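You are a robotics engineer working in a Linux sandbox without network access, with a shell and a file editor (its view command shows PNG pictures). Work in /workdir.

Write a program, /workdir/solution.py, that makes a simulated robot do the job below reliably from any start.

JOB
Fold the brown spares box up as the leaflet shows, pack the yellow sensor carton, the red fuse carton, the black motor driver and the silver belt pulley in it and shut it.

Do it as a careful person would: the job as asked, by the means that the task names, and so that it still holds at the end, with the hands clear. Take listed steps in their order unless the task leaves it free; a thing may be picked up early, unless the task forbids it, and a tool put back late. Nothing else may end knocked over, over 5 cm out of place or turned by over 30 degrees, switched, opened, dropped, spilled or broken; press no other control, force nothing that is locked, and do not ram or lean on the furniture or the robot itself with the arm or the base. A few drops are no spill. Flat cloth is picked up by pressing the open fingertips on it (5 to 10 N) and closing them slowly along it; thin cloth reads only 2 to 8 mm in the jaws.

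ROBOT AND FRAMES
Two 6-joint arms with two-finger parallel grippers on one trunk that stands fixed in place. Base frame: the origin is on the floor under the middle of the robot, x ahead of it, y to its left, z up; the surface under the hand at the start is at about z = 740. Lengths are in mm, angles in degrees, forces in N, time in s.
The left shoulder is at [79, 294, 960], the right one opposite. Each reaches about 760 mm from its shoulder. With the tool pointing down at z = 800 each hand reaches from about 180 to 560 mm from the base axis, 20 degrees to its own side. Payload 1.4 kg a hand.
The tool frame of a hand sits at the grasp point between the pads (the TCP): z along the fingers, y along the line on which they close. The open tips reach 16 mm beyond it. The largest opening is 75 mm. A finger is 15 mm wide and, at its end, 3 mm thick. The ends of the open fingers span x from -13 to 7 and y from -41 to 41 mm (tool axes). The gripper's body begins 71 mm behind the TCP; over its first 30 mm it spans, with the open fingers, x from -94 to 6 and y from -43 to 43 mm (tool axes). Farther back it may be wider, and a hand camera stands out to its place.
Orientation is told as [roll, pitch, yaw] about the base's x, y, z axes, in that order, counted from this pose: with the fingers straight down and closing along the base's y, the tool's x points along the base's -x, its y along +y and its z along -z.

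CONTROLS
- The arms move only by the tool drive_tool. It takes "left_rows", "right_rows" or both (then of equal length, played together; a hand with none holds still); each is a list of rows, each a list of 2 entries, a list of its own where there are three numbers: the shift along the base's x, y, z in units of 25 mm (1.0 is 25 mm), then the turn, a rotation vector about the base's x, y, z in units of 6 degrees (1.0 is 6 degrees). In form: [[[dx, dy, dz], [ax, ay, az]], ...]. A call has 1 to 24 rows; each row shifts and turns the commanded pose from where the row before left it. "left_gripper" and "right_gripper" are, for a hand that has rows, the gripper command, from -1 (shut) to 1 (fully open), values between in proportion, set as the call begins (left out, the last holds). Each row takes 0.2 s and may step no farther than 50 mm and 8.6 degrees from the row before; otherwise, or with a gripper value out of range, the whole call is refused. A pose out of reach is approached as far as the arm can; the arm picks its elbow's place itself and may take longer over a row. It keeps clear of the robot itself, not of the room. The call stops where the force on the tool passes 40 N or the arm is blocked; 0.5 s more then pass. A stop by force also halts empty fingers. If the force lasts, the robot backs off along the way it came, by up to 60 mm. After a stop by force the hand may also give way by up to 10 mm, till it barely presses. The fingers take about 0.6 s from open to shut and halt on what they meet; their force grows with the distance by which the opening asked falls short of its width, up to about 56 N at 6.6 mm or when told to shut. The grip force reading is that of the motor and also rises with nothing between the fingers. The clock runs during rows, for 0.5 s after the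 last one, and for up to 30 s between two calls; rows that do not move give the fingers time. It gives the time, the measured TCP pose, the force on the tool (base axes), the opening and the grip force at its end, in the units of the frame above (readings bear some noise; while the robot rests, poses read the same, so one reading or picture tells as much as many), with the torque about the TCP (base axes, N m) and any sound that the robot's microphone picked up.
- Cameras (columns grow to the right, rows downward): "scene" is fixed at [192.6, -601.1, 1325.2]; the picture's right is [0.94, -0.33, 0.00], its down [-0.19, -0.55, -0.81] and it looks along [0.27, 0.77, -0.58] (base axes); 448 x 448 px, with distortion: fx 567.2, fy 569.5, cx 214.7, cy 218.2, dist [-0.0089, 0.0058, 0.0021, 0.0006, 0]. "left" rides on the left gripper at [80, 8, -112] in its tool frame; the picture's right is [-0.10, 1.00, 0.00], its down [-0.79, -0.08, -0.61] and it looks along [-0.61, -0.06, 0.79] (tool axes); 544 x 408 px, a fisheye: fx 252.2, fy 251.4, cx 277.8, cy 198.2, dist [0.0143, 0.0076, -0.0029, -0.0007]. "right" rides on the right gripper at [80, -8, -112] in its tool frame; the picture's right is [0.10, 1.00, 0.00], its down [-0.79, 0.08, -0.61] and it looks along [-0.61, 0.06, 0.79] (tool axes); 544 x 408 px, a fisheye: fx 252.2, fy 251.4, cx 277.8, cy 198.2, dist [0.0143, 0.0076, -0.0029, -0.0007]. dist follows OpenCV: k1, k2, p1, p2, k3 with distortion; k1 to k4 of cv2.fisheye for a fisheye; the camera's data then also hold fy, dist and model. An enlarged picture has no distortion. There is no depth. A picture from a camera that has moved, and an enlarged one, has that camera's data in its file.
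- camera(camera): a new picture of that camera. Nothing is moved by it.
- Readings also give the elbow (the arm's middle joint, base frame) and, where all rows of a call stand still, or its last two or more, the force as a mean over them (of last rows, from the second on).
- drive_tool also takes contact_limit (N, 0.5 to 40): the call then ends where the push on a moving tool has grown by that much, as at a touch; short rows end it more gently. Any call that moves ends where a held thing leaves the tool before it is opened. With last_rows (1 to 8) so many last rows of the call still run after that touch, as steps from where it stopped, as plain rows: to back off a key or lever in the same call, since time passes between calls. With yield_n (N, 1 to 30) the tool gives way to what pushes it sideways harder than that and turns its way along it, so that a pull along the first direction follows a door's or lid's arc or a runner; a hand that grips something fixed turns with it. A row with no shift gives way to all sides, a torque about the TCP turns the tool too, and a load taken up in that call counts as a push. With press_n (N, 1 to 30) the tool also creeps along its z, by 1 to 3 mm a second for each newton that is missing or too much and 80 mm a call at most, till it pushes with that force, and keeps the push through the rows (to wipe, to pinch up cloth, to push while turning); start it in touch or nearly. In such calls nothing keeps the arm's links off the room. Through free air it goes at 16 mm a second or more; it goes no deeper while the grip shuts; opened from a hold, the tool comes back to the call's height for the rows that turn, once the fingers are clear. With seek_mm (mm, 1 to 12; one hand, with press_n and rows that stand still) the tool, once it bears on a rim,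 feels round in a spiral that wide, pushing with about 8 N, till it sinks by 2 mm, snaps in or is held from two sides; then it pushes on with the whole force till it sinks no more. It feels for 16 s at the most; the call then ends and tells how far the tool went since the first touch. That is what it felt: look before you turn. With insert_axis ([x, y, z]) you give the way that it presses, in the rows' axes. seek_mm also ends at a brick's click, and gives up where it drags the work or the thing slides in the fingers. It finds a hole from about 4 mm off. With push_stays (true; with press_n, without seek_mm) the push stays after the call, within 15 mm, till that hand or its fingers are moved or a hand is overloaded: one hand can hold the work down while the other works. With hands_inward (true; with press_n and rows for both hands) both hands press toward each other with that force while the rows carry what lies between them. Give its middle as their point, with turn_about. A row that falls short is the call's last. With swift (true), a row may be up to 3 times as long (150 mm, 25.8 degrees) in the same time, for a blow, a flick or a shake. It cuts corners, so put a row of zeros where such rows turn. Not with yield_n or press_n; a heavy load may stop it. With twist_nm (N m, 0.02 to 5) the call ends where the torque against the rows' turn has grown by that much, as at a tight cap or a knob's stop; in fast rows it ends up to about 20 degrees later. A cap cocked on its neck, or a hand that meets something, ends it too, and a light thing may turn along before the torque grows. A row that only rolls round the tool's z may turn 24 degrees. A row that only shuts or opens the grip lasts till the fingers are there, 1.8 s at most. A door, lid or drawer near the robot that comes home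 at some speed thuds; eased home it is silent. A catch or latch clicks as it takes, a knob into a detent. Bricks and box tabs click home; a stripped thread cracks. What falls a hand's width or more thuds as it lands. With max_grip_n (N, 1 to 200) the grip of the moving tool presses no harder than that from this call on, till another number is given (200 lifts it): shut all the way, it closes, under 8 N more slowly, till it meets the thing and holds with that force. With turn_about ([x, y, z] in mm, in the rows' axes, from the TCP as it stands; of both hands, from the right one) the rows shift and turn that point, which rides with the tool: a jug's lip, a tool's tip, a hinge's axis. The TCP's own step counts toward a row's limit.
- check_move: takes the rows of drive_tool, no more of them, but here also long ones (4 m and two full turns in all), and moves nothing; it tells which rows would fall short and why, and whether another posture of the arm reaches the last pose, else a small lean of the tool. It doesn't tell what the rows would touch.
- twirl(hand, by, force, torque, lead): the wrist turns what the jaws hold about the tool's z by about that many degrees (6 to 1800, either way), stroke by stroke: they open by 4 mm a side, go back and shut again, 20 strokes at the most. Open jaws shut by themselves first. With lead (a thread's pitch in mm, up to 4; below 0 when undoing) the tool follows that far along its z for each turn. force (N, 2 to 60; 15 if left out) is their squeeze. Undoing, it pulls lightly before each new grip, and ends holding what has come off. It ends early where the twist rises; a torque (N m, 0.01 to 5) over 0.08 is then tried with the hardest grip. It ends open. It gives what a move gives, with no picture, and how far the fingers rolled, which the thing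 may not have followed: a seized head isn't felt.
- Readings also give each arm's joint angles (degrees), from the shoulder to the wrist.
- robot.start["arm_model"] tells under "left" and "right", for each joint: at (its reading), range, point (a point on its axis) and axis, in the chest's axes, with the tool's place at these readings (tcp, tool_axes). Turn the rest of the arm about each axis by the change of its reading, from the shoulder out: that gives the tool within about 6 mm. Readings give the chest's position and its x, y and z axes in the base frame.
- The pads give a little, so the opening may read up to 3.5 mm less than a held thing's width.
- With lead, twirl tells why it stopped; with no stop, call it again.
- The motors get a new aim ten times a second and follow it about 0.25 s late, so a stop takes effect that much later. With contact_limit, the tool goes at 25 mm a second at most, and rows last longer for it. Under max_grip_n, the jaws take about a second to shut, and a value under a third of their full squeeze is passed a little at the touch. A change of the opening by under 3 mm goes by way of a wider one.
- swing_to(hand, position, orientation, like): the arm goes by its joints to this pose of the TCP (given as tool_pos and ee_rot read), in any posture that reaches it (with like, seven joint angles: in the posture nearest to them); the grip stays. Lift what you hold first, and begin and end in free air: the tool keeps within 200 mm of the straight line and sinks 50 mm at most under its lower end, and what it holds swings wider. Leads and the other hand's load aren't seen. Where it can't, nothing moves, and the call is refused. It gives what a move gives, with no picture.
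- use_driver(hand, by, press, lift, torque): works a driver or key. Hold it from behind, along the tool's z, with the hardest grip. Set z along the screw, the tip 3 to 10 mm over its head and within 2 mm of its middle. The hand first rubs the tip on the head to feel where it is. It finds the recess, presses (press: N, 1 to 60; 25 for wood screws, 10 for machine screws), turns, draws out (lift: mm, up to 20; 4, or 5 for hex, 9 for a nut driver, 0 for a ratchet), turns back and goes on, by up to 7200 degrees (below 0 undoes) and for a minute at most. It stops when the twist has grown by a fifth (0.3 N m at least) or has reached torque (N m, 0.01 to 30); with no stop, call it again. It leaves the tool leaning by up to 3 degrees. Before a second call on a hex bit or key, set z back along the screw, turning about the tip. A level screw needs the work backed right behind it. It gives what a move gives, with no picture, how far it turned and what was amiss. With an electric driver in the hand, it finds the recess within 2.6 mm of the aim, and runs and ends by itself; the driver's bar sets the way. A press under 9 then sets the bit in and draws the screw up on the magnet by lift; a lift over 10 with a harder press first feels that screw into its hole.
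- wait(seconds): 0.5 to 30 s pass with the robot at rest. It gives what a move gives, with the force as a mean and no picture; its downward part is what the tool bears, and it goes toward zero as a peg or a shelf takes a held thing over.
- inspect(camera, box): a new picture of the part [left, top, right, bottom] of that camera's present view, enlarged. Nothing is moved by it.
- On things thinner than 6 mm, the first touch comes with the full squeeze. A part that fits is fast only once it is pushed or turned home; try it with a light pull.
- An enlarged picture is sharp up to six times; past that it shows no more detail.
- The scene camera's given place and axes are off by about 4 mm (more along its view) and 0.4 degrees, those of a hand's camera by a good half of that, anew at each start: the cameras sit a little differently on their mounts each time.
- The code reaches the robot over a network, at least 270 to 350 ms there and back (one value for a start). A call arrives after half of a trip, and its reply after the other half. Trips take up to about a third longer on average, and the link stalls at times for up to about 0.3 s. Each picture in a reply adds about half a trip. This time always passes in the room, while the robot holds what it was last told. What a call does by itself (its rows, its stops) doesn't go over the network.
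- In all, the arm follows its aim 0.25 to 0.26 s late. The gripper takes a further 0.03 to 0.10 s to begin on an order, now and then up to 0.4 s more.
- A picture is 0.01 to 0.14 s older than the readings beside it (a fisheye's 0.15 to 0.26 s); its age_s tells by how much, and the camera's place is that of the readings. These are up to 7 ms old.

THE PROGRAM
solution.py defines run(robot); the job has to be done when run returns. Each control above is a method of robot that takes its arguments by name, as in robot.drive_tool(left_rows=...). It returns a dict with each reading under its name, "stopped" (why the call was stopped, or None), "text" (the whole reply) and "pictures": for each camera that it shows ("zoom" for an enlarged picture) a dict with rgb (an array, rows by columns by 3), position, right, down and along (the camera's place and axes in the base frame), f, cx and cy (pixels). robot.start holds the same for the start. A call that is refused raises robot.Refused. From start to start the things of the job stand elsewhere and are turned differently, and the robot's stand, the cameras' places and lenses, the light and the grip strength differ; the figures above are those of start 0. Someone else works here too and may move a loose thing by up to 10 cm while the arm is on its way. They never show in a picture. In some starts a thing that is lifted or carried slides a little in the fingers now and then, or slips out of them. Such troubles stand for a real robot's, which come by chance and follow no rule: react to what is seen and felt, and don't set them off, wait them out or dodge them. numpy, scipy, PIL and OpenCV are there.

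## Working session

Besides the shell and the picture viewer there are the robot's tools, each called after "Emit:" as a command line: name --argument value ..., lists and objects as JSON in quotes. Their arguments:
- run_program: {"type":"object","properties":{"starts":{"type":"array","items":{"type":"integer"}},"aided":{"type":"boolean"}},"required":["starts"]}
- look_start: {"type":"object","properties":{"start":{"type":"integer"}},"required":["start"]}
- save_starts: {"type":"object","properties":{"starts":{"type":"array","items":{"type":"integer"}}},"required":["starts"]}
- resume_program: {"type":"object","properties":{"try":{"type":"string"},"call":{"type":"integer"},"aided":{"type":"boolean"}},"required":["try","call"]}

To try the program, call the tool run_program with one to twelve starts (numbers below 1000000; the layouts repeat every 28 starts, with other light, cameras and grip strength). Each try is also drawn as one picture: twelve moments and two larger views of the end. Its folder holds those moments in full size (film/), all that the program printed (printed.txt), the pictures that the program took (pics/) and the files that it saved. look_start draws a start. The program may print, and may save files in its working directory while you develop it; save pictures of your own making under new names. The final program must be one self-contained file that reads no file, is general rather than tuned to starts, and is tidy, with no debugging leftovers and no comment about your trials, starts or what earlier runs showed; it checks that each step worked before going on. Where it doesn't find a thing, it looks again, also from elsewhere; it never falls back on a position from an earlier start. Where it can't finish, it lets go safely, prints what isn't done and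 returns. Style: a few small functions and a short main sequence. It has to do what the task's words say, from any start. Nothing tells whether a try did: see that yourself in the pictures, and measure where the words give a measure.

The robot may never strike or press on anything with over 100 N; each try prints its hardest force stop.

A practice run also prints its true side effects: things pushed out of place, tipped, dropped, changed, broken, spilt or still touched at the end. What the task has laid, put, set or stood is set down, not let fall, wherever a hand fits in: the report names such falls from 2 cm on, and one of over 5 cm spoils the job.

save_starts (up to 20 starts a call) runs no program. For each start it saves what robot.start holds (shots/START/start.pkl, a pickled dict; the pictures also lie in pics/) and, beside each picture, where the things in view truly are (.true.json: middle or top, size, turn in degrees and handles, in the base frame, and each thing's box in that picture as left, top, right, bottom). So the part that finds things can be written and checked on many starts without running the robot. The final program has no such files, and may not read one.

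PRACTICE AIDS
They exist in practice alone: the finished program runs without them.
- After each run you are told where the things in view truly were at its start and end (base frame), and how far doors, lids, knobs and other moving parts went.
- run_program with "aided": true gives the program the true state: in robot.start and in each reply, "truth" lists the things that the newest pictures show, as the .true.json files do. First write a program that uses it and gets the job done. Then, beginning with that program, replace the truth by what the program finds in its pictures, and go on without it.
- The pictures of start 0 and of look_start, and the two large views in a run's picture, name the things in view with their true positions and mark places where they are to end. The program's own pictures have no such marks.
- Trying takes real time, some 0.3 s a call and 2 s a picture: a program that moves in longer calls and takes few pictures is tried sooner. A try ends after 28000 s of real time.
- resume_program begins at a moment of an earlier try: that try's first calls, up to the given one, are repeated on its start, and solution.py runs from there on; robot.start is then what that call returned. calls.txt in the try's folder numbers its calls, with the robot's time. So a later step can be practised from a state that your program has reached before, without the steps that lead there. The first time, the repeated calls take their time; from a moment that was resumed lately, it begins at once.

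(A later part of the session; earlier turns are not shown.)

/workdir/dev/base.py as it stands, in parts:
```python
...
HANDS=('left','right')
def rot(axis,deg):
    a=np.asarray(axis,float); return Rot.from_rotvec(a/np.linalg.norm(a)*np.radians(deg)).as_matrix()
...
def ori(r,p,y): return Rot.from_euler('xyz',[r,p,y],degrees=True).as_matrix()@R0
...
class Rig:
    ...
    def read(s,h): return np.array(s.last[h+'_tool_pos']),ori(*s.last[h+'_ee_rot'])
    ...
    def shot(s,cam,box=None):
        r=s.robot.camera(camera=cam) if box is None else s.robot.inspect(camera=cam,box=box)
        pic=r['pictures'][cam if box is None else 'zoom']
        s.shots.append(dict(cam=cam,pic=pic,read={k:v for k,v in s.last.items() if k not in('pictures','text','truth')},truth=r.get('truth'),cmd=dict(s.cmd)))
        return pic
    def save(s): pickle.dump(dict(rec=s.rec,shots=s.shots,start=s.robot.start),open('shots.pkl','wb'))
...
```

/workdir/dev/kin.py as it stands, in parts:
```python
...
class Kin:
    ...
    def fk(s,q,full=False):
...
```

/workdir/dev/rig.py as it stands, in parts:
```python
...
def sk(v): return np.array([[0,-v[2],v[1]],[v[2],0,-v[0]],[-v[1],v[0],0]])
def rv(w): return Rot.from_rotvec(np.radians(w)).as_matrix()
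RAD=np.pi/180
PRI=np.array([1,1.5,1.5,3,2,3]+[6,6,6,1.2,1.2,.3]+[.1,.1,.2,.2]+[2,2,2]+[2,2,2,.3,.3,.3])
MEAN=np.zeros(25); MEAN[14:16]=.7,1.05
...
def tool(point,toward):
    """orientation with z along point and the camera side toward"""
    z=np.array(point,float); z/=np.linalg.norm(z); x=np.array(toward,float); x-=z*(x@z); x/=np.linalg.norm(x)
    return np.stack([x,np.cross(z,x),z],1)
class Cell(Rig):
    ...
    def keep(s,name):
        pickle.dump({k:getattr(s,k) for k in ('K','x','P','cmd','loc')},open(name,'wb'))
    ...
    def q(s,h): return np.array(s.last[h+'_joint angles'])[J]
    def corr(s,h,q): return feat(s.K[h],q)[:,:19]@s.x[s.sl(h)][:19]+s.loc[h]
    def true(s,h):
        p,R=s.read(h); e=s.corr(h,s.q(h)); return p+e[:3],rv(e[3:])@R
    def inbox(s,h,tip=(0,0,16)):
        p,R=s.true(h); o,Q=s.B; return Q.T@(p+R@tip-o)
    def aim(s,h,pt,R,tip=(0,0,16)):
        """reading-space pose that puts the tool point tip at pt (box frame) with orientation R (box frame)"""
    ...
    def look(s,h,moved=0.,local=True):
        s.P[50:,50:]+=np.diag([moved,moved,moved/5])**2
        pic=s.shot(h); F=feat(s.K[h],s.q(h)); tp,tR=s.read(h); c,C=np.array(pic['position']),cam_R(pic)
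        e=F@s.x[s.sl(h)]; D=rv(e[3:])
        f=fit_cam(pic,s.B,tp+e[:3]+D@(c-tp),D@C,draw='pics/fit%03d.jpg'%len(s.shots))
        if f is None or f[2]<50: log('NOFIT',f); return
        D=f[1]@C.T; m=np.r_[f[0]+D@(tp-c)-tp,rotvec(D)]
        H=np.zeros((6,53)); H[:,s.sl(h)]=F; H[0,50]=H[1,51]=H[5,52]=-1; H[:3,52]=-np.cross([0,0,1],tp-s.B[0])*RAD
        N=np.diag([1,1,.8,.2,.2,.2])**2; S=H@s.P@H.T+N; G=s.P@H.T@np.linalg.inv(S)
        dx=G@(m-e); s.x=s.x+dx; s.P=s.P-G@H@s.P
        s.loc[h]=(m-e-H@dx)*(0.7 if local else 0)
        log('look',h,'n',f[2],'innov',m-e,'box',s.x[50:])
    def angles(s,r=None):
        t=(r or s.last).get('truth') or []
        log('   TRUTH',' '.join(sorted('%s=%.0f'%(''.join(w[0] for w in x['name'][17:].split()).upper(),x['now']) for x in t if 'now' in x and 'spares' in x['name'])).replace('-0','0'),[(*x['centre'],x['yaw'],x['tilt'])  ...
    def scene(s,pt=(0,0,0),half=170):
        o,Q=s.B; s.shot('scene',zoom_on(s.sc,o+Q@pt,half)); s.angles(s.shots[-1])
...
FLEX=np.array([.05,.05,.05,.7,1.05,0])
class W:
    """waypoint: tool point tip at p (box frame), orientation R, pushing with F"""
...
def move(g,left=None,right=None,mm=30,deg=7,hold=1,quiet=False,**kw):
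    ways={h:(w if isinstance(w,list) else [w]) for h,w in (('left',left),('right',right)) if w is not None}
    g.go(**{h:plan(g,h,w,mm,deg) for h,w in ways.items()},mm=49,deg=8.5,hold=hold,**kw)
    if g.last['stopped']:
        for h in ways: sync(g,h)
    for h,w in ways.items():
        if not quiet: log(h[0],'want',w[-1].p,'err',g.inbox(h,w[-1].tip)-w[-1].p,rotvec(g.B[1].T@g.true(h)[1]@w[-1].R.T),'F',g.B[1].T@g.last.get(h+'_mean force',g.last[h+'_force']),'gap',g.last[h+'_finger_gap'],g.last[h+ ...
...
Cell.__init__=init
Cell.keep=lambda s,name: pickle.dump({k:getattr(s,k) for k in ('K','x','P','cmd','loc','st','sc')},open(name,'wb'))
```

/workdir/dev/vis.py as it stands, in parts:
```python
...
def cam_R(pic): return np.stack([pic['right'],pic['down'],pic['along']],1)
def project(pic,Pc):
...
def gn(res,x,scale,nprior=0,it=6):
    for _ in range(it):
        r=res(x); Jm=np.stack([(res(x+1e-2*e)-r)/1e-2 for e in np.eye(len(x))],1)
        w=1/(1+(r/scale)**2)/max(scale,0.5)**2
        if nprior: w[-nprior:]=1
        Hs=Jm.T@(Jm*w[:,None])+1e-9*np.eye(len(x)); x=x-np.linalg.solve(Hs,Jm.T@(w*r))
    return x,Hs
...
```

View /workdir/tmp/a.png

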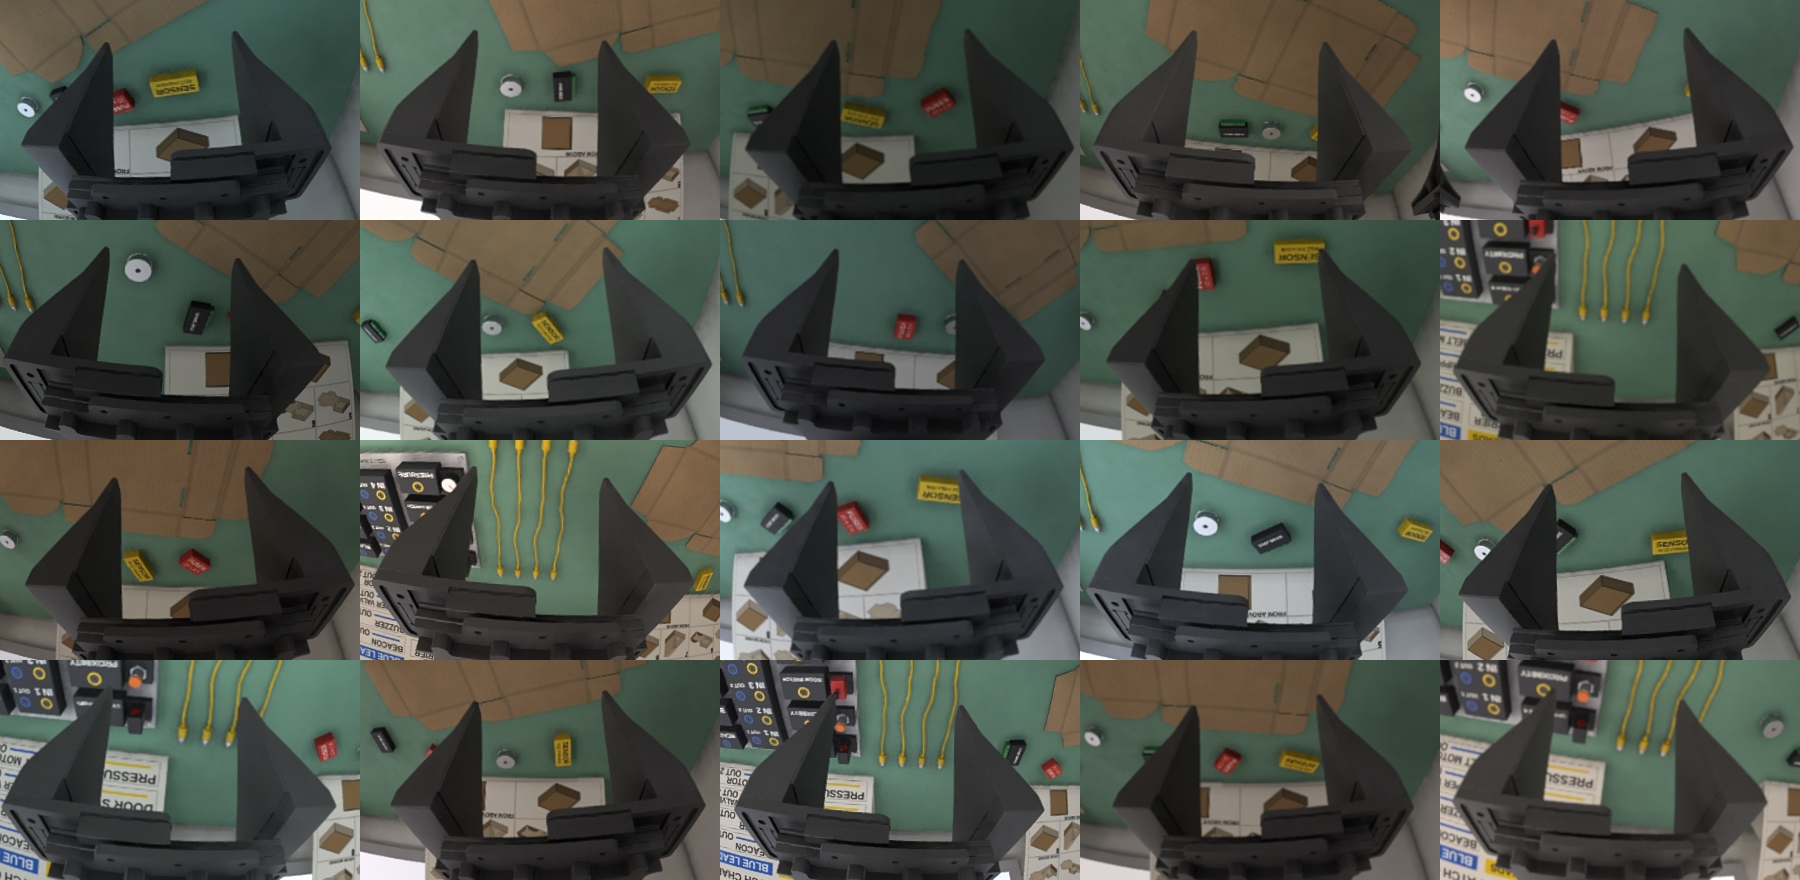

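```bash
cd /workdir; cat > tmp/fing.py <<'EOF'
import sys; sys.path.insert(0,'/workdir/dev')
from rig import *
np.set_printoptions(precision=2)
pics=[]
for i in range(14):
    s=pickle.load(open(f'shots/{i}/start.pkl','rb'))
    for h in HANDS:
        p=s['pictures'][h]; R=ori(*s[h+'_ee_rot'])
        pics.append((h,p,R.T@(p['position']-s[h+'_tool_pos']),R.T@cam_R(p)))
NOM={}
for h in HANDS:
    c=np.mean([x[2] for x in pics if x[0]==h],0); U,_,V=np.linalg.svd(np.mean([x[3] for x in pics if x[0]==h],0)); NOM[h]=(c,U@V); print(h,c,Rot.from_matrix(U@V).as_rotvec(degrees=True))
def unproj(pic,xy):
    x=(xy[:,0]-pic['cx'])/pic['f']; y=(xy[:,1]-pic['cy'])/pic['fy']; r=np.hypot(x,y); t=r.copy(); k=pic['dist']
    for _ in range(8): t=r/(1+k[0]*t**2+k[1]*t**4+k[2]*t**6+k[3]*t**8)
    return np.c_[x/r*np.sin(t),y/r*np.sin(t),np.cos(t)]
# initial model for y>0 finger: outer edge (x=6.5), inner silhouette
zs=np.array([16,14,8,0,-8,-16,-24,-32,-40,-46.]); yo=41+ (16-zs)*0.25
outer=np.c_[np.full(10,6.5),yo,zs]
h,p,_,_=pics[16]
im=cv2.resize(p['rgb'][...,::-1],None,fx=1,fy=1)
D=pickle.load(open('runs/009_start8/shots.pkl','rb')); p=D['shots'][1]['pic']
g=np.clip(cv2.resize(p['rgb'][140:320,110:470,::-1],None,fx=5,fy=5,interpolation=cv2.INTER_CUBIC)*2.0,0,255).astype('u1')
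c,C=NOM['left']
def dr(P,col):
    for y in project(p,(P-c)@C): cv2.circle(g,tuple(int(v) for v in (y-[110,140]+.5)*5),2,col,-1)
for sg in (1,-1):
    dr(outer*[1,sg,1],(0,0,255))
    dr(np.c_[np.full(10,6.5),np.full(10,37.5*sg),zs],(255,255,0))
    dr(np.c_[-6-(16-zs)*.75,np.full(10,37.5*sg),zs],(0,255,0))
cv2.imwrite('tmp/a.png',g)
EOF
python3 tmp/fing.py
```

```text
left [  79.51    7.66 -111.65] [-28.43 -31.36  91.76]
right [  79.13   -7.76 -111.92] [-30.57 -27.71  81.09]
```

View /workdir/tmp/a.png

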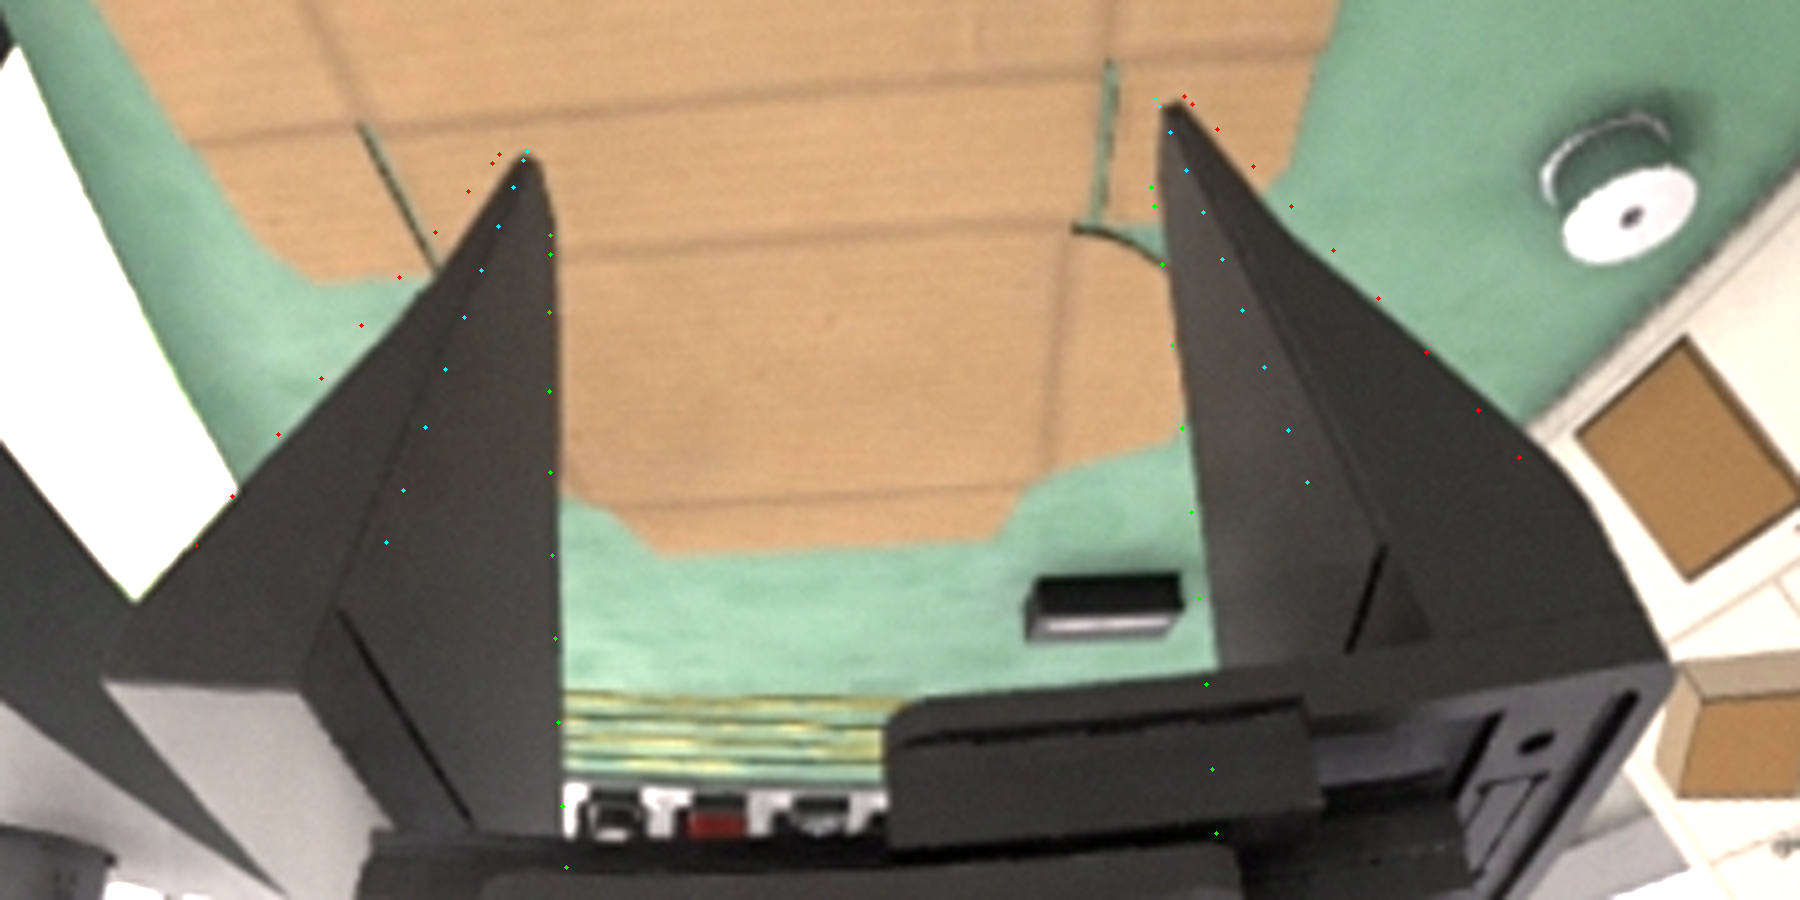

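```bash
cd /workdir; cat > tmp/fing2.py <<'EOF'
exec(open('tmp/fing.py').read().split('# initial model')[0])
zo=np.array([14,8,2,-4,-10,-16,-22,-28,-34,-40.]); zi=np.array([14,8,2,-4,-10,-16,-22.])
outer=np.c_[np.full(10,6.5),np.interp(-zo,[-16,8,46],[39.5,44.5,57.5]),zo]
inner=np.r_[[[4,37.5,16],[0,37.5,16],[-4,37.5,16]],np.c_[-6-(16-zi)*.75,np.full(7,37.5)+(16-zi)*.03,zi]]
apex=np.array([[6.,38.8,16]])
def model(h):
    P=[];T=[]
    for sg in (1,-1):
        m=np.array([1,sg,1])
        P+=[outer*m,inner*m,apex*m]
        T+=[np.gradient(outer,axis=0)*m,np.gradient(inner,axis=0)*m,np.array([[0,1.,0]])]
    O=np.vstack([np.r_[np.tile([0,sg,0],(10,1)),np.tile([0,-sg,0],(10,1)),[[1,0,0]]] for sg in (1,-1)])
    return np.vstack(P),np.vstack(T),O.astype(float)
def fit(h,pic):
    c,C=NOM[h]; P,T,O=model(h); a=cv2.GaussianBlur(pic['rgb'].astype('f4'),(0,0),.7)
    cam=lambda x:(c+x[:3],rv(x[3:]/8)@C)
    pr=lambda x,P:project(pic,(P-cam(x)[0])@cam(x)[1])
    x=np.zeros(6)
    for rg in (12,8,5,3,2):
        y=pr(x,P); t=pr(x,P+T*.1)-y; n=np.c_[t[:,1],-t[:,0]]; n/=np.linalg.norm(n,axis=1)[:,None]; n*=np.sign(((pr(x,P+O)-y)*n).sum(1))[:,None]
        d=np.arange(-rg-1,rg+1.01,.25); X=(y[:,None]+n[:,None]*d[None,:,None]).astype('f4')
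        v=cv2.remap(a,X[...,0],X[...,1],cv2.INTER_CUBIC)
        ins=v[:,:-8]; grey=(ins.max(-1)-ins.min(-1)<25)&(ins.max(-1)<110)
        gr=np.linalg.norm(v[:,6:-2]-v[:,2:-6],axis=-1)*(v[:,6:-2].max(-1)>v[:,2:-6].max(-1))*(grey+.2)
        k=gr.argmax(1); i=np.arange(len(k)); kk=np.clip(k[:,None]+np.arange(-4,5),0,gr.shape[1]-1); w=gr[i[:,None],kk]**2+1e-9
        tg=y+n*((d[4:-4][kk]*w).sum(1)/w.sum(1))[:,None]
        res=lambda x:np.r_[((pr(x,P)-tg)*n).sum(1),x/2]
        x,Hs=gn(res,x,max(.4,rg/6),6)
    sens=((pr(x,P+O)-pr(x,P))*n).sum(1)
    return x,res(x)[:-6],sens,np.sqrt(np.diag(np.linalg.inv(Hs)))
for it in range(6):
    F=[fit(h,p) for h,p,_,_ in pics]
    X=np.array([f[0] for f in F]); Rz=np.array([-f[1]/f[2] for f in F])
    m=np.median(np.r_[Rz[:,:21],Rz[:,21:]],axis=0)
    outer[:,1]+=m[:10]; inner[:,1]-=m[10:20]; apex[0,0]+=m[20]
    print(it,'mean',X[::2].mean(0),X[1::2].mean(0),'sd',X.std(0),'res',np.median(np.abs([f[1] for f in F])).round(2))
    if it<4:
        sh=np.median(X,axis=0)[:3]*[1,0,1]
        if it>=1: outer-=sh; inner-=sh; apex-=sh
print(F[0][3]); print(np.c_[X[:,:3],[np.sum(np.abs(f[1])<.6) for f in F]].round(1).tolist())
print('outer',outer.round(2).tolist()); print('inner',inner.round(2).tolist()); print(apex)
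D=pickle.load(open('runs/009_start8/shots.pkl','rb'))
for s in D['shots'][:5]: print(fit('left',s['pic'])[0])
EOF
python3 tmp/fing2.py
```

```text
left [  79.51    7.66 -111.65] [-28.43 -31.36  91.76]
right [  79.13   -7.76 -111.92] [-30.57 -27.71  81.09]
0 mean [-0.22  0.16 -0.2  -0.39 -0.    0.12] [ 0.38  0.41 -0.32  0.17  0.25 -0.31] sd [1.97 1.51 2.19 0.71 0.42 0.72] res 0.49
1 mean [-0.3   0.08 -0.13 -0.89  0.17  0.43] [ 0.23  0.28  0.24 -0.55  0.29 -0.26] sd [1.95 1.56 2.25 0.8  0.58 0.84] res 0.13
2 mean [-0.12  0.08 -0.49 -0.89  0.04  0.47] [ 0.43  0.25 -0.12 -0.62  0.14 -0.26] sd [1.94 1.55 2.26 0.8  0.56 0.85] res 0.11
3 mean [-0.16  0.08 -0.47 -0.87  0.01  0.44] [ 0.38  0.26 -0.1  -0.59  0.13 -0.29] sd [1.94 1.56 2.24 0.8  0.54 0.84] res 0.11
4 mean [-0.16  0.08 -0.54 -0.88 -0.1   0.45] [ 0.37  0.26 -0.17 -0.62  0.05 -0.27] sd [1.93 1.56 2.27 0.79 0.51 0.83] res 0.11
5 mean [-0.17  0.08 -0.54 -0.88 -0.09  0.45] [ 0.37  0.25 -0.14 -0.65  0.03 -0.27] sd [1.94 1.56 2.26 0.8  0.52 0.83] res 0.11
[0.34 0.58 0.39 1.19 1.42 1.49]
[[1.9, 4.6, -2.3, 40.0], [1.5, -1.3, -1.8, 42.0], [-1.8, -1.5, 2.1, 40.0], [0.6, -0.7, 0.2, 42.0], [-2.1, -1.3, 1.5, 42.0], [-0.7, 3.5, -1.1, 42.0], [-1.9, -1.2, 0.5, 41.0], [2.7, -1.1, -5.6, 42.0], [0.1, 1.0, -2.4, 40.0], [1.7, -0.7, 0.8, 35.0], [-2.8, -1.7, 0.7, 42.0], [-1.5, -1.1, -0.9, 34.0], [-0.4, 1.2, -0.5, 42.0], [1.1, 1.4, 1.0, 42.0], [-1.2, 0.8, 4.2, 40.0], [-3.6, 0.9, 2.3, 34.0], [1.0, -0.8, -1.9, 42.0], [4.2, 0.4, -1.6, 26.0], [5.0, 1.7, -4.1, 40.0], [0.3, 0.2, -1.8, 30.0], [1.2, -2.1, -3.4, 41.0], [-1.2, -0.9, 1.2, 39.0], [-0.0, 1.2, 1.0, 40.0], [1.3, 0.9, 3.0, 40.0], [-1.2, -0.5, -3.2, 41.0], [-1.3, -0.1, 2.5, 34.0], [-0.2, -0.4, 0.4, 41.0], [-0.0, 2.1, -0.1, 31.0]]
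outer [[6.6, 40.27, 13.52], [6.6, 41.38, 7.52], [6.6, 42.43, 1.52], [6.6, 43.48, -4.48], [6.6, 44.58, -10.48], [6.6, 46.69, -16.48], [6.6, 49.17, -22.48], [6.6, 51.72, -28.48], [6.6, 54.18, -34.48], [6.6, 56.7, -40.48]]
inner [[4.1, 37.7, 15.52], [0.1, 37.67, 15.52], [-3.9, 37.71, 15.52], [-7.4, 37.83, 13.52], [-11.9, 37.65, 7.52], [-16.4, 37.48, 1.52], [-20.9, 37.61, -4.48], [-25.4, 37.75, -10.48], [-29.9, 37.96, -16.48], [-34.4, 38.1, -22.48]]
[[ 6.02 38.8  15.52]]
[ 1.05 -0.74 -1.95  0.36  0.41  0.02]
[ 1.04 -0.81 -1.84  0.19  0.38 -0.06]
[ 1.06 -0.85 -1.67 -0.28  0.12  0.3 ]
[ 1.64 -0.81 -2.66 -0.38  0.    0.27]
[ 2.3  -0.77 -3.54 -0.02 -0.61 -0.12]
```

```bash
cd /workdir; cat >> dev/vis.py <<'EOF'
MOUNT={'left':(np.array([79.51,7.66,-111.65]),Rot.from_rotvec([-28.43,-31.36,91.76],degrees=True).as_matrix()),
       'right':(np.array([79.13,-7.76,-111.92]),Rot.from_rotvec([-30.57,-27.71,81.09],degrees=True).as_matrix())}
F_OUT=np.c_[np.full(10,6.6),[40.27,41.38,42.43,43.48,44.58,46.69,49.17,51.72,54.18,56.7],13.5-6*np.arange(10)]
F_IN=np.r_[[[4.1,37.7,15.5],[0.1,37.67,15.5],[-3.9,37.7,15.5]],np.c_[-7.4-4.5*np.arange(7),[37.83,37.65,37.48,37.61,37.75,37.96,38.1],13.5-6*np.arange(7)]]
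def fit_mount(h,pic,gap):
    c,C=MOUNT[h]; half=np.r_[F_OUT,F_IN,[[6.0,38.8,15.5]]]+[0,(gap-75.05)/2,0]
    T=np.r_[np.gradient(F_OUT,axis=0),np.gradient(F_IN,axis=0),[[0,1,0]]]; O=np.array([[0,1,0]]*10+[[0,-1,0]]*10+[[1,0,0]])
    P,T,O=(np.r_[a,a*[1,-1,1]] for a in (half,T,O))
    a=cv2.GaussianBlur(pic['rgb'].astype('f4'),(0,0),.7)
    cam=lambda x:(c+x[:3],Rot.from_rotvec(x[3:]/8,degrees=True).as_matrix()@C)
    pr=lambda x,P:project(pic,(P-cam(x)[0])@cam(x)[1])
    x=np.zeros(6)
    for rg in (12,8,5,3,2):
        y=pr(x,P); t=pr(x,P+T*.1)-y; n=np.c_[t[:,1],-t[:,0]]; n/=np.linalg.norm(n,axis=1)[:,None]; n*=np.sign(((pr(x,P+O)-y)*n).sum(1))[:,None]
        d=np.arange(-rg-1,rg+1.01,.25); X=(y[:,None]+n[:,None]*d[None,:,None]).astype('f4')
        v=cv2.remap(a,X[...,0],X[...,1],cv2.INTER_CUBIC)
        ins=v[:,:-8]; grey=(ins.max(-1)-ins.min(-1)<25)&(ins.max(-1)<110)
        gr=np.linalg.norm(v[:,6:-2]-v[:,2:-6],axis=-1)*(v[:,6:-2].max(-1)>v[:,2:-6].max(-1))*(grey+.2)
        k=gr.argmax(1); i=np.arange(len(k)); kk=np.clip(k[:,None]+np.arange(-4,5),0,gr.shape[1]-1); w=gr[i[:,None],kk]**2+1e-9
        tg=y+n*((d[4:-4][kk]*w).sum(1)/w.sum(1))[:,None]
        res=lambda x:np.r_[((pr(x,P)-tg)*n).sum(1),x/2]
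        x,Hs=gn(res,x,max(.4,rg/6),6)
    return x,int((np.abs(res(x)[:-6])<.6).sum())
EOF
python3 - <<'EOF'
s=open('/workdir/dev/rig.py').read()
s=s.replace("+[2,2,2,.3,.3,.3])","+[.3,.3,.3,.2,.2,.2])")
s=s.replace("c,C=np.array(pic['position']),cam_R(pic)\n","""
        if not hasattr(s,'mounts'): s.mounts={}
        if len(s.mounts.get(h,[]))<3 and s.last[h+'_finger_gap']>74:
            s.mounts.setdefault(h,[]).append(fit_mount(h,pic,s.last[h+'_finger_gap'])[0])
        mo=np.median(s.mounts[h],axis=0); c=tp+tR@(MOUNT[h][0]+mo[:3]); C=tR@rv(mo[3:]/8)@MOUNT[h][1]
""")
s=s.replace("N=np.diag([1,1,.8,.2,.2,.2])**2; S=H@s.P@H.T+N;","N0=np.diag([1,1,.8,.2,.2,.2])**2; T=np.block([[np.eye(3),-sk(tp-c)/200],[np.zeros((3,3)),np.eye(3)/200/RAD]]); N=N0+T@f[4]@T.T*6; S=H@s.P@H.T+N;")
s=s.replace("s.loc[h]=(m-e-H@dx)*(0.7 if local else 0)","s.loc[h]=N0@np.linalg.solve(S,m-e)*(0.7 if local else 0)")
s=s.replace("'innov',m-e,","'sd',np.sqrt(np.diag(N-N0))[:3],'innov',m-e,")
s=s.replace("('K','x','P','cmd','loc','st','sc')","('K','x','P','cmd','loc','st','sc','mounts')")
s=s.replace("def true(s,h):\n        p,R=s.read(h); e=s.corr(h,s.q(h));","""def true(s,h):
        p,R=s.read(h); e=s.corr(h,s.q(h))
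        if hasattr(s,'st') and h in s.st:
            st=s.st[h]; Jm=s.K[h].fk(s.q(h),True)[2]; e=e-Jm@(FLEX*(Jm[:3].T@st['F']/RAD+Jm[3:].T@np.cross(R@st['tip'],st['F']))/1000)
        pass;""")
open('/workdir/dev/rig.py','w').write(s)
s=open('/workdir/dev/vis.py').read()
s=s.replace("np.sqrt(np.diag(np.linalg.inv(Hs)))","np.linalg.inv(Hs)")
open('/workdir/dev/vis.py','w').write(s)
EOF
cat > solution.py <<'EOF'
import sys; sys.path.insert(0,'/workdir/dev')
from rig import *
G=lambda gap: gap/37.5-1
def run(robot):
    g=Cell(robot)
    for p,R in (([0,40,150],tool([.2,0,-1],[-1,0,0])),([30,0,100],tool([0,-.3,-1],[0,1,0])),([100,-20,60],tool([0,0,-1],[0,1,0]))):
        g.move(left=W(p,R,F=[0,0,0]),hold=2); g.look('left')
    R=tool([0,0,-1],[0,1,0]); s=np.sign(R[0,1]); T=lambda gap:(0,-s*(gap/2+1),16)
    R=rot([0,1,0],2.8)@R; P=[75,10,3]; F=[0,0,-15]
    g.move(left=[W([75,10,12],R,T(68),mm=15)],grip={'left':G(68)},hold=3); g.look('left')
    g.move(left=W(P,R,T(68),mm=4))
    g.move(left=W(P,R,T(68),F=F),hold=3); g.keep('s1.pkl')
    g.move(left=W(P,R,T(58.5),F=F,n=3),grip={'left':-1},max_grip_n=8,hold=5); g.shot('left'); g.angles(g.shots[-1])
    for a in (4,8,12,18,25):
        g.move(left=W(P,rot([0,1,0],-a)@R,T(58),F=F,n=2),hold=2); g.angles()
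    g.shot('left'); g.scene()
    g.move(left=W(P,rot([0,1,0],-a)@R,T(70),F=F,n=2),grip={'left':G(70)},hold=4); g.angles()
    g.shot('left')
    g.save()
EOF
sed -i "s/^    def angles(s,r=None):/    def angles(s,r=None,only=None):/; s/if 'now' in x and 'spares' in x\['name'\]))/if 'now' in x and 'spares' in x['name'] and abs(x['now'])>.6))/" dev/rig.py
```

```text
(no output)
```

Emit:
run_program --starts '[8]' --aided true

```text
start 8: the program ran to its end; ended at 31 s after 21 calls; force stops 0; side effects: spares box is still touched; picture: runs/010_start8/film.png
truly, at the start (base frame, mm): brown spares box middle [341.0, 157.0, 741.0], turned -167.0 degrees; yellow sensor carton middle [568.0, 211.0, 750.0], turned 4.0 degrees; brown spares box inside top [341.0, 155.0, 743.0], turned -167.0 degrees; red fuse carton middle [578.0, -61.0, 750.0], turned -129.0 degrees; black motor driver middle [530.0, -191.0, 749.0], turned 4.0 degrees; silver belt pulley middle [590.0, 90.0, 750.0], turned -145.0 degrees; yellow plug middle [253.0, -421.0, 746.0], turned -90.0 degrees; yellow plug middle [253.0, -461.0, 746.0], turned -90.0 degrees; yellow plug middle [253.0, -381.0, 746.0], turned -90.0 degrees; yellow plug middle [253.0, -341.0, 746.0], turned -90.0 degrees; brown spares box right side middle [234.0, 133.0, 741.0], turned to -0.0 degrees (shut 90.0, open 0.0); yellow lead middle [410.0, -422.0, 743.0]; yellow lead middle [410.0, -462.0, 743.0]; yellow lead middle [410.0, -382.0, 743.0]; brown spares box front wall middle [318.0, 257.0, 741.0], turned to -0.0 degrees (shut 90.0, open 0.0); brown spares box right front ear middle [211.0, 233.0, 741.0], turned to -0.0 degrees (shut 90.0, open 0.0)
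truly, at the end (base frame, mm): brown spares box middle [343.0, 157.0, 741.0], turned -168.0 degrees; yellow sensor carton middle [568.0, 211.0, 750.0], turned 4.0 degrees; brown spares box inside top [343.0, 155.0, 743.0], turned -168.0 degrees; red fuse carton middle [578.0, -61.0, 750.0], turned -129.0 degrees; black motor driver middle [530.0, -191.0, 749.0], turned 4.0 degrees; silver belt pulley middle [590.0, 90.0, 750.0], turned -145.0 degrees; brown spares box left side middle [450.0, 181.0, 743.0], turned to 4.4 degrees (shut 90.0, open 0.0); brown spares box left front ear middle [428.0, 281.0, 743.0], turned to 0.0 degrees (shut 90.0, open 0.0); brown spares box left back ear middle [472.0, 81.0, 743.0], turned to 0.1 degrees (shut 90.0, open 0.0); brown spares box front wall middle [321.0, 257.0, 742.0], turned to 0.1 degrees (shut 90.0, open 0.0); brown spares box back wall middle [365.0, 57.0, 741.0], turned to 0.0 degrees (shut 90.0, open 0.0); brown spares box wall top middle [315.0, 285.0, 742.0], turned to -0.0 degrees (shut 90.0, open 0.0); brown spares box inner wall middle [309.0, 313.0, 742.0], turned to -0.0 degrees (shut 90.0, open 0.0); brown spares box left lid wing middle [483.0, -19.0, 742.0], turned to 0.2 degrees (shut 90.0, open 0.0); brown spares box right side middle [236.0, 133.0, 742.0], turned to -0.0 degrees (shut 90.0, open 0.0); brown spares box lid middle [386.0, -38.0, 742.0], turned to -0.0 degrees (shut 90.0, open 0.0)
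truly, parts that move: brown spares box right side turns from 90 (shut) to 0 (open) degrees: -0 at the start, -0 to -0 on the way, -0 at the end; brown spares box front wall turns from 90 (shut) to 0 (open) degrees: -0 at the start, -0 to 0.1 on the way, 0.1 at the end; brown spares box right front ear turns from 90 (shut) to 0 (open) degrees: -0 at the start, -0 to -0 on the way, -0 at the end; brown spares box wall top turns from 90 (shut) to 0 (open) degrees: -0 at the start, -0 to -0 on the way, -0 at the end; brown spares box left side turns from 90 (shut) to 0 (open) degrees: -0 at the start, -0 to 20.4 on the way, 4.4 at the end; brown spares box inner wall turns from 90 (shut) to 0 (open) degrees: -0 at the start, -0 to -0 on the way, -0 at the end; brown spares box left front ear turns from 90 (shut) to 0 (open) degrees: -0 at the start, -0 to -0 on the way, 0 at the end; brown spares box back wall turns from 90 (shut) to 0 (open) degrees: -0 at the start, -0 to 0.1 on the way, 0 at the end
```

```bash
cd /workdir; ./lg
```

```text
/workdir/runs/010_start8
l want [0. 40. 150.] err [-1.9 1. -1.8] [0.1 0.4 0.2] F [-0.2 -0.4 1.1] gap 74.8 0.1
look left n 250 sd [0.7 0.7 0.4] innov [2.2 -1.1 -1.8 -0.8 -1.1 4.5] box [341. 157. -347.]
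l want [30. 0. 100.] err [0.1 0.9 -1.9] [0.4 0. 0.1] F [-2.6 2.8 -0.6] gap 74.8 0.0
look left n 181 sd [1.1 1.4 0.4] innov [-0.9 2. 1. 0.2 0.3 0.5] box [341. 157. -347.]
l want [100. -20. 60.] err [-0.9 0.5 -1.7] [-0.1 0.1 0.1] F [-2.8 3.1 0.1] gap 74.8 0.0
look left n 146 sd [0.7 1. 1.1] innov [-0.8 0.4 -1.1 0.2 0.4 0.2] box [341. 157. -347.]
l want [75. 10. 12.] err [-1.3 0.4 -2.3] [0.2 0.2 -0.1] F [-0.1 -0.3 1.6] gap 68.2 0.1
look left n 141 sd [1.5 1.6 6.] innov [-2.3 -2.6 5.4 0.4 -1.1 -0.1] box [341. 157. -347.]
l want [75. 10. 3.] err [-1.7 -0.1 0.1] [0.1 0.1 -0.2] F [-1. -0.7 2.9] gap 68.2 0.1
l want [75. 10. 3.] err [-2.5 1. 0.7] [0.3 0.2 -0.2] F [-3.5 -0.3 18.5] gap 67.7 0.0
l want [75. 10. 3.] err [1.8 -0.6 1.] [-0.3 -0.7 -0.3] F [2.8 -1.7 14.1] gap 56.2 9.9
 TRUTH LS=1 [(343.0, 158.0, 741.0, -167.0, 0)]
l want [75. 10. 3.] err [1.8 -1.5 0.9] [-0.6 -0.4 -0.4] F [3.7 -1.5 14.5] gap 56.1 9.4
 TRUTH LS=5 [(343.0, 158.0, 741.0, -167.0, 0)]
l want [75. 10. 3.] err [2.1 -1.4 1.] [-0.6 -0.4 -0.4] F [3.4 -1.3 14.5] gap 55.9 8.3
 TRUTH LS=9 [(343.0, 158.0, 741.0, -167.0, 0)]
l want [75. 10. 3.] err [2.5 -1.8 1.1] [-0.7 -0.6 -0.4] F [3.2 -1.1 14.4] gap 55.4 7.6
 TRUTH LS=14 [(343.0, 158.0, 741.0, -167.0, 0)]
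l want [75. 10. 3.] err [2.4 -1.7 1.3] [-0.9 -0.4 -0.4] F [3.7 -1.7 13.8] gap 55.4 4.6
 TRUTH LS=20 [(343.0, 158.0, 741.0, -167.0, 0)]
l want [75. 10. 3.] err [-2. -2.5 -1.7] [-1.2 -0.1 -0.1] F [2.4 -0.9 11.5] gap 36.7 0.1
 TRUTH LS=4 [(342.0, 157.0, 741.0, -167.0, 0)]
 TRUTH LS=4 [(344.0, 158.0, 741.0, -168.0, 0)]
l want [75. 10. 3.] err [9. -1.2 1.5] [-0.3 -2.2 0.5] F [-0.7 1.5 11.7] gap 69.1 0.1
 TRUTH LS=4 [(343.0, 157.0, 741.0, -168.0, 0)]
000_left 000_right 000_scene 002_left 005_left 007_left 010_left 015_left 022_left 023_zoom 026_left 
```

```bash
cd /workdir; ls; wc -l dev/*.py solution.py; cat dev/base.py dev/kin.py
```

```text
dev
lg
mont.py
pics
runs
shots
solution.py
start0
tmp
   50 dev/base.py
   26 dev/kin.py
  124 dev/rig.py
   90 dev/vis.py
   19 solution.py
  309 total
import numpy as np, pickle, time, cv2
from scipy.spatial.transform import Rotation as Rot
R0=np.diag([-1.,1,-1])
HANDS=('left','right')
def rot(axis,deg):
    a=np.asarray(axis,float); return Rot.from_rotvec(a/np.linalg.norm(a)*np.radians(deg)).as_matrix()
def rotvec(R): return np.degrees(Rot.from_matrix(R).as_rotvec())
def ori(r,p,y): return Rot.from_euler('xyz',[r,p,y],degrees=True).as_matrix()@R0
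def rpy(R): return Rot.from_matrix(R@R0).as_euler('xyz',degrees=True)
def log(*a):
    with open('log.txt','a') as f: print(*a,file=f)
np.set_printoptions(precision=1,suppress=True,linewidth=200)
class Rig:
    def __init__(s,robot):
        s.robot=robot; s.last=robot.start; s.cmd={h:s.read(h) for h in HANDS}; s.shots=[]; s.rec=[]
    def read(s,h): return np.array(s.last[h+'_tool_pos']),ori(*s.last[h+'_ee_rot'])
    def rows(s,h,path,mm,deg):
        p,R=s.cmd[h]; out=[]
        for q,Q in path:
            q=np.array(q,float); Q=R if Q is None else Q
            w=rotvec(Q@R.T); n=max(1,int(np.ceil(max(np.linalg.norm(q-p)/mm,np.linalg.norm(w)/deg))))
            out+=[[((q-p)/n/25).tolist(),(w/n/6).tolist()]]*n; p,R=q,Q
        s.cmd[h]=(p,R); return out
    def go(s,left=None,right=None,mm=35,deg=8,grip={},hold=0,**kw):
        rows={h:s.rows(h,pa,mm,deg) for h,pa in (('left',left),('right',right)) if pa is not None}
        for h in grip: rows.setdefault(h,[])
        n=max(1,max(map(len,rows.values()))+hold); Z=[[0,0,0],[0,0,0]]
        for i in range(0,n,24):
            a={h+'_rows':(r+[Z]*(n-len(r)))[i:i+24] for h,r in rows.items()}
            a.update({h+'_gripper':g for h,g in grip.items()})
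            s.last=s.robot.drive_tool(**a,**kw)
            if s.last['stopped']:
                log('STOP',s.last['stopped'])
                for h in rows: s.cmd[h]=s.read(h)
                break
            short=[k+': '+str(v) for k,v in s.last.items() if 'short' in k or 'fell' in k]
            if short or 'short' in s.last['text']: log([l for l in s.last['text'].split('\n') if 'short' in l],list(k for k in s.last if '_' not in k)); s.save(); raise RuntimeError('short')
        for h in rows: s.rec.append((h,s.cmd[h],s.read(h),s.last[h+'_joint angles'],s.last.get(h+'_mean force',s.last[h+'_force']),s.last[h+'_wrist_torque']))
        return s.last
    def shot(s,cam,box=None):
        r=s.robot.camera(camera=cam) if box is None else s.robot.inspect(camera=cam,box=box)
        pic=r['pictures'][cam if box is None else 'zoom']
        s.shots.append(dict(cam=cam,pic=pic,read={k:v for k,v in s.last.items() if k not in('pictures','text','truth')},truth=r.get('truth'),cmd=dict(s.cmd)))
        return pic
    def save(s): pickle.dump(dict(rec=s.rec,shots=s.shots,start=s.robot.start),open('shots.pkl','wb'))
def zoom_on(pic,P,half):
    d=np.array(P)-pic['position']; z=d@pic['along']
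    x=d@pic['right']/z*pic['f']+pic['cx']; y=d@pic['down']/z*pic['f']+pic['cy']; k=half/z*pic['f']
    h,w=pic['rgb'].shape[:2]
    return [int(max(0,x-k)),int(max(0,y-k)),int(min(w,x+k)),int(min(h,y+k))]
from base import *
J=[0,1,3,4,5,6]
class Kin:
    def __init__(s,m):
        s.at=np.array(m['at'])[J]; s.rng=np.array(m['range'])[J]; s.pt=np.array(m['point'])[J]+[0,0,960]
        s.ax=np.array(m['axis'])[J]; s.ax/=np.linalg.norm(s.ax,axis=1)[:,None]
        s.tcp=np.array(m['tcp'])+[0,0,960]; U,_,V=np.linalg.svd(np.array(m['tool_axes']).T); s.R=U@V
    def fk(s,q,full=False):
        R=np.eye(3); t=np.zeros(3); ax=[];pt=[]
        for i in range(6):
            ax.append(R@s.ax[i]); pt.append(R@s.pt[i]+t)
            Q=rot(s.ax[i],q[i]-s.at[i]); t=t+R@(s.pt[i]-Q@s.pt[i]); R=R@Q
        p=R@s.tcp+t; R=R@s.R
        if full:
            ax=np.array(ax);pt=np.array(pt)
            return p,R,np.r_[np.cross(ax,p-pt).T*np.pi/180,ax.T],pt
        return p,R
    def ik(s,p,R,q=None):
        if q is None:
            az=np.degrees(np.arctan2(*(p-s.pt[0])[1::-1]))*s.ax[0][2]
            q=np.array([az,40,90,50,90,0.])
        for _ in range(30):
            a,A,Jm,_=s.fk(q,True); e=np.r_[p-a,rotvec(R@A.T)]
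            if np.abs(e).max()<0.05: break
            d=np.linalg.solve(Jm.T@Jm+0.01*np.eye(6),Jm.T@e); q=q+d*min(1,25/np.abs(d).max())
        return q,np.abs(e).max(),np.minimum(q-s.rng[:,0],s.rng[:,1]-q).min()
```

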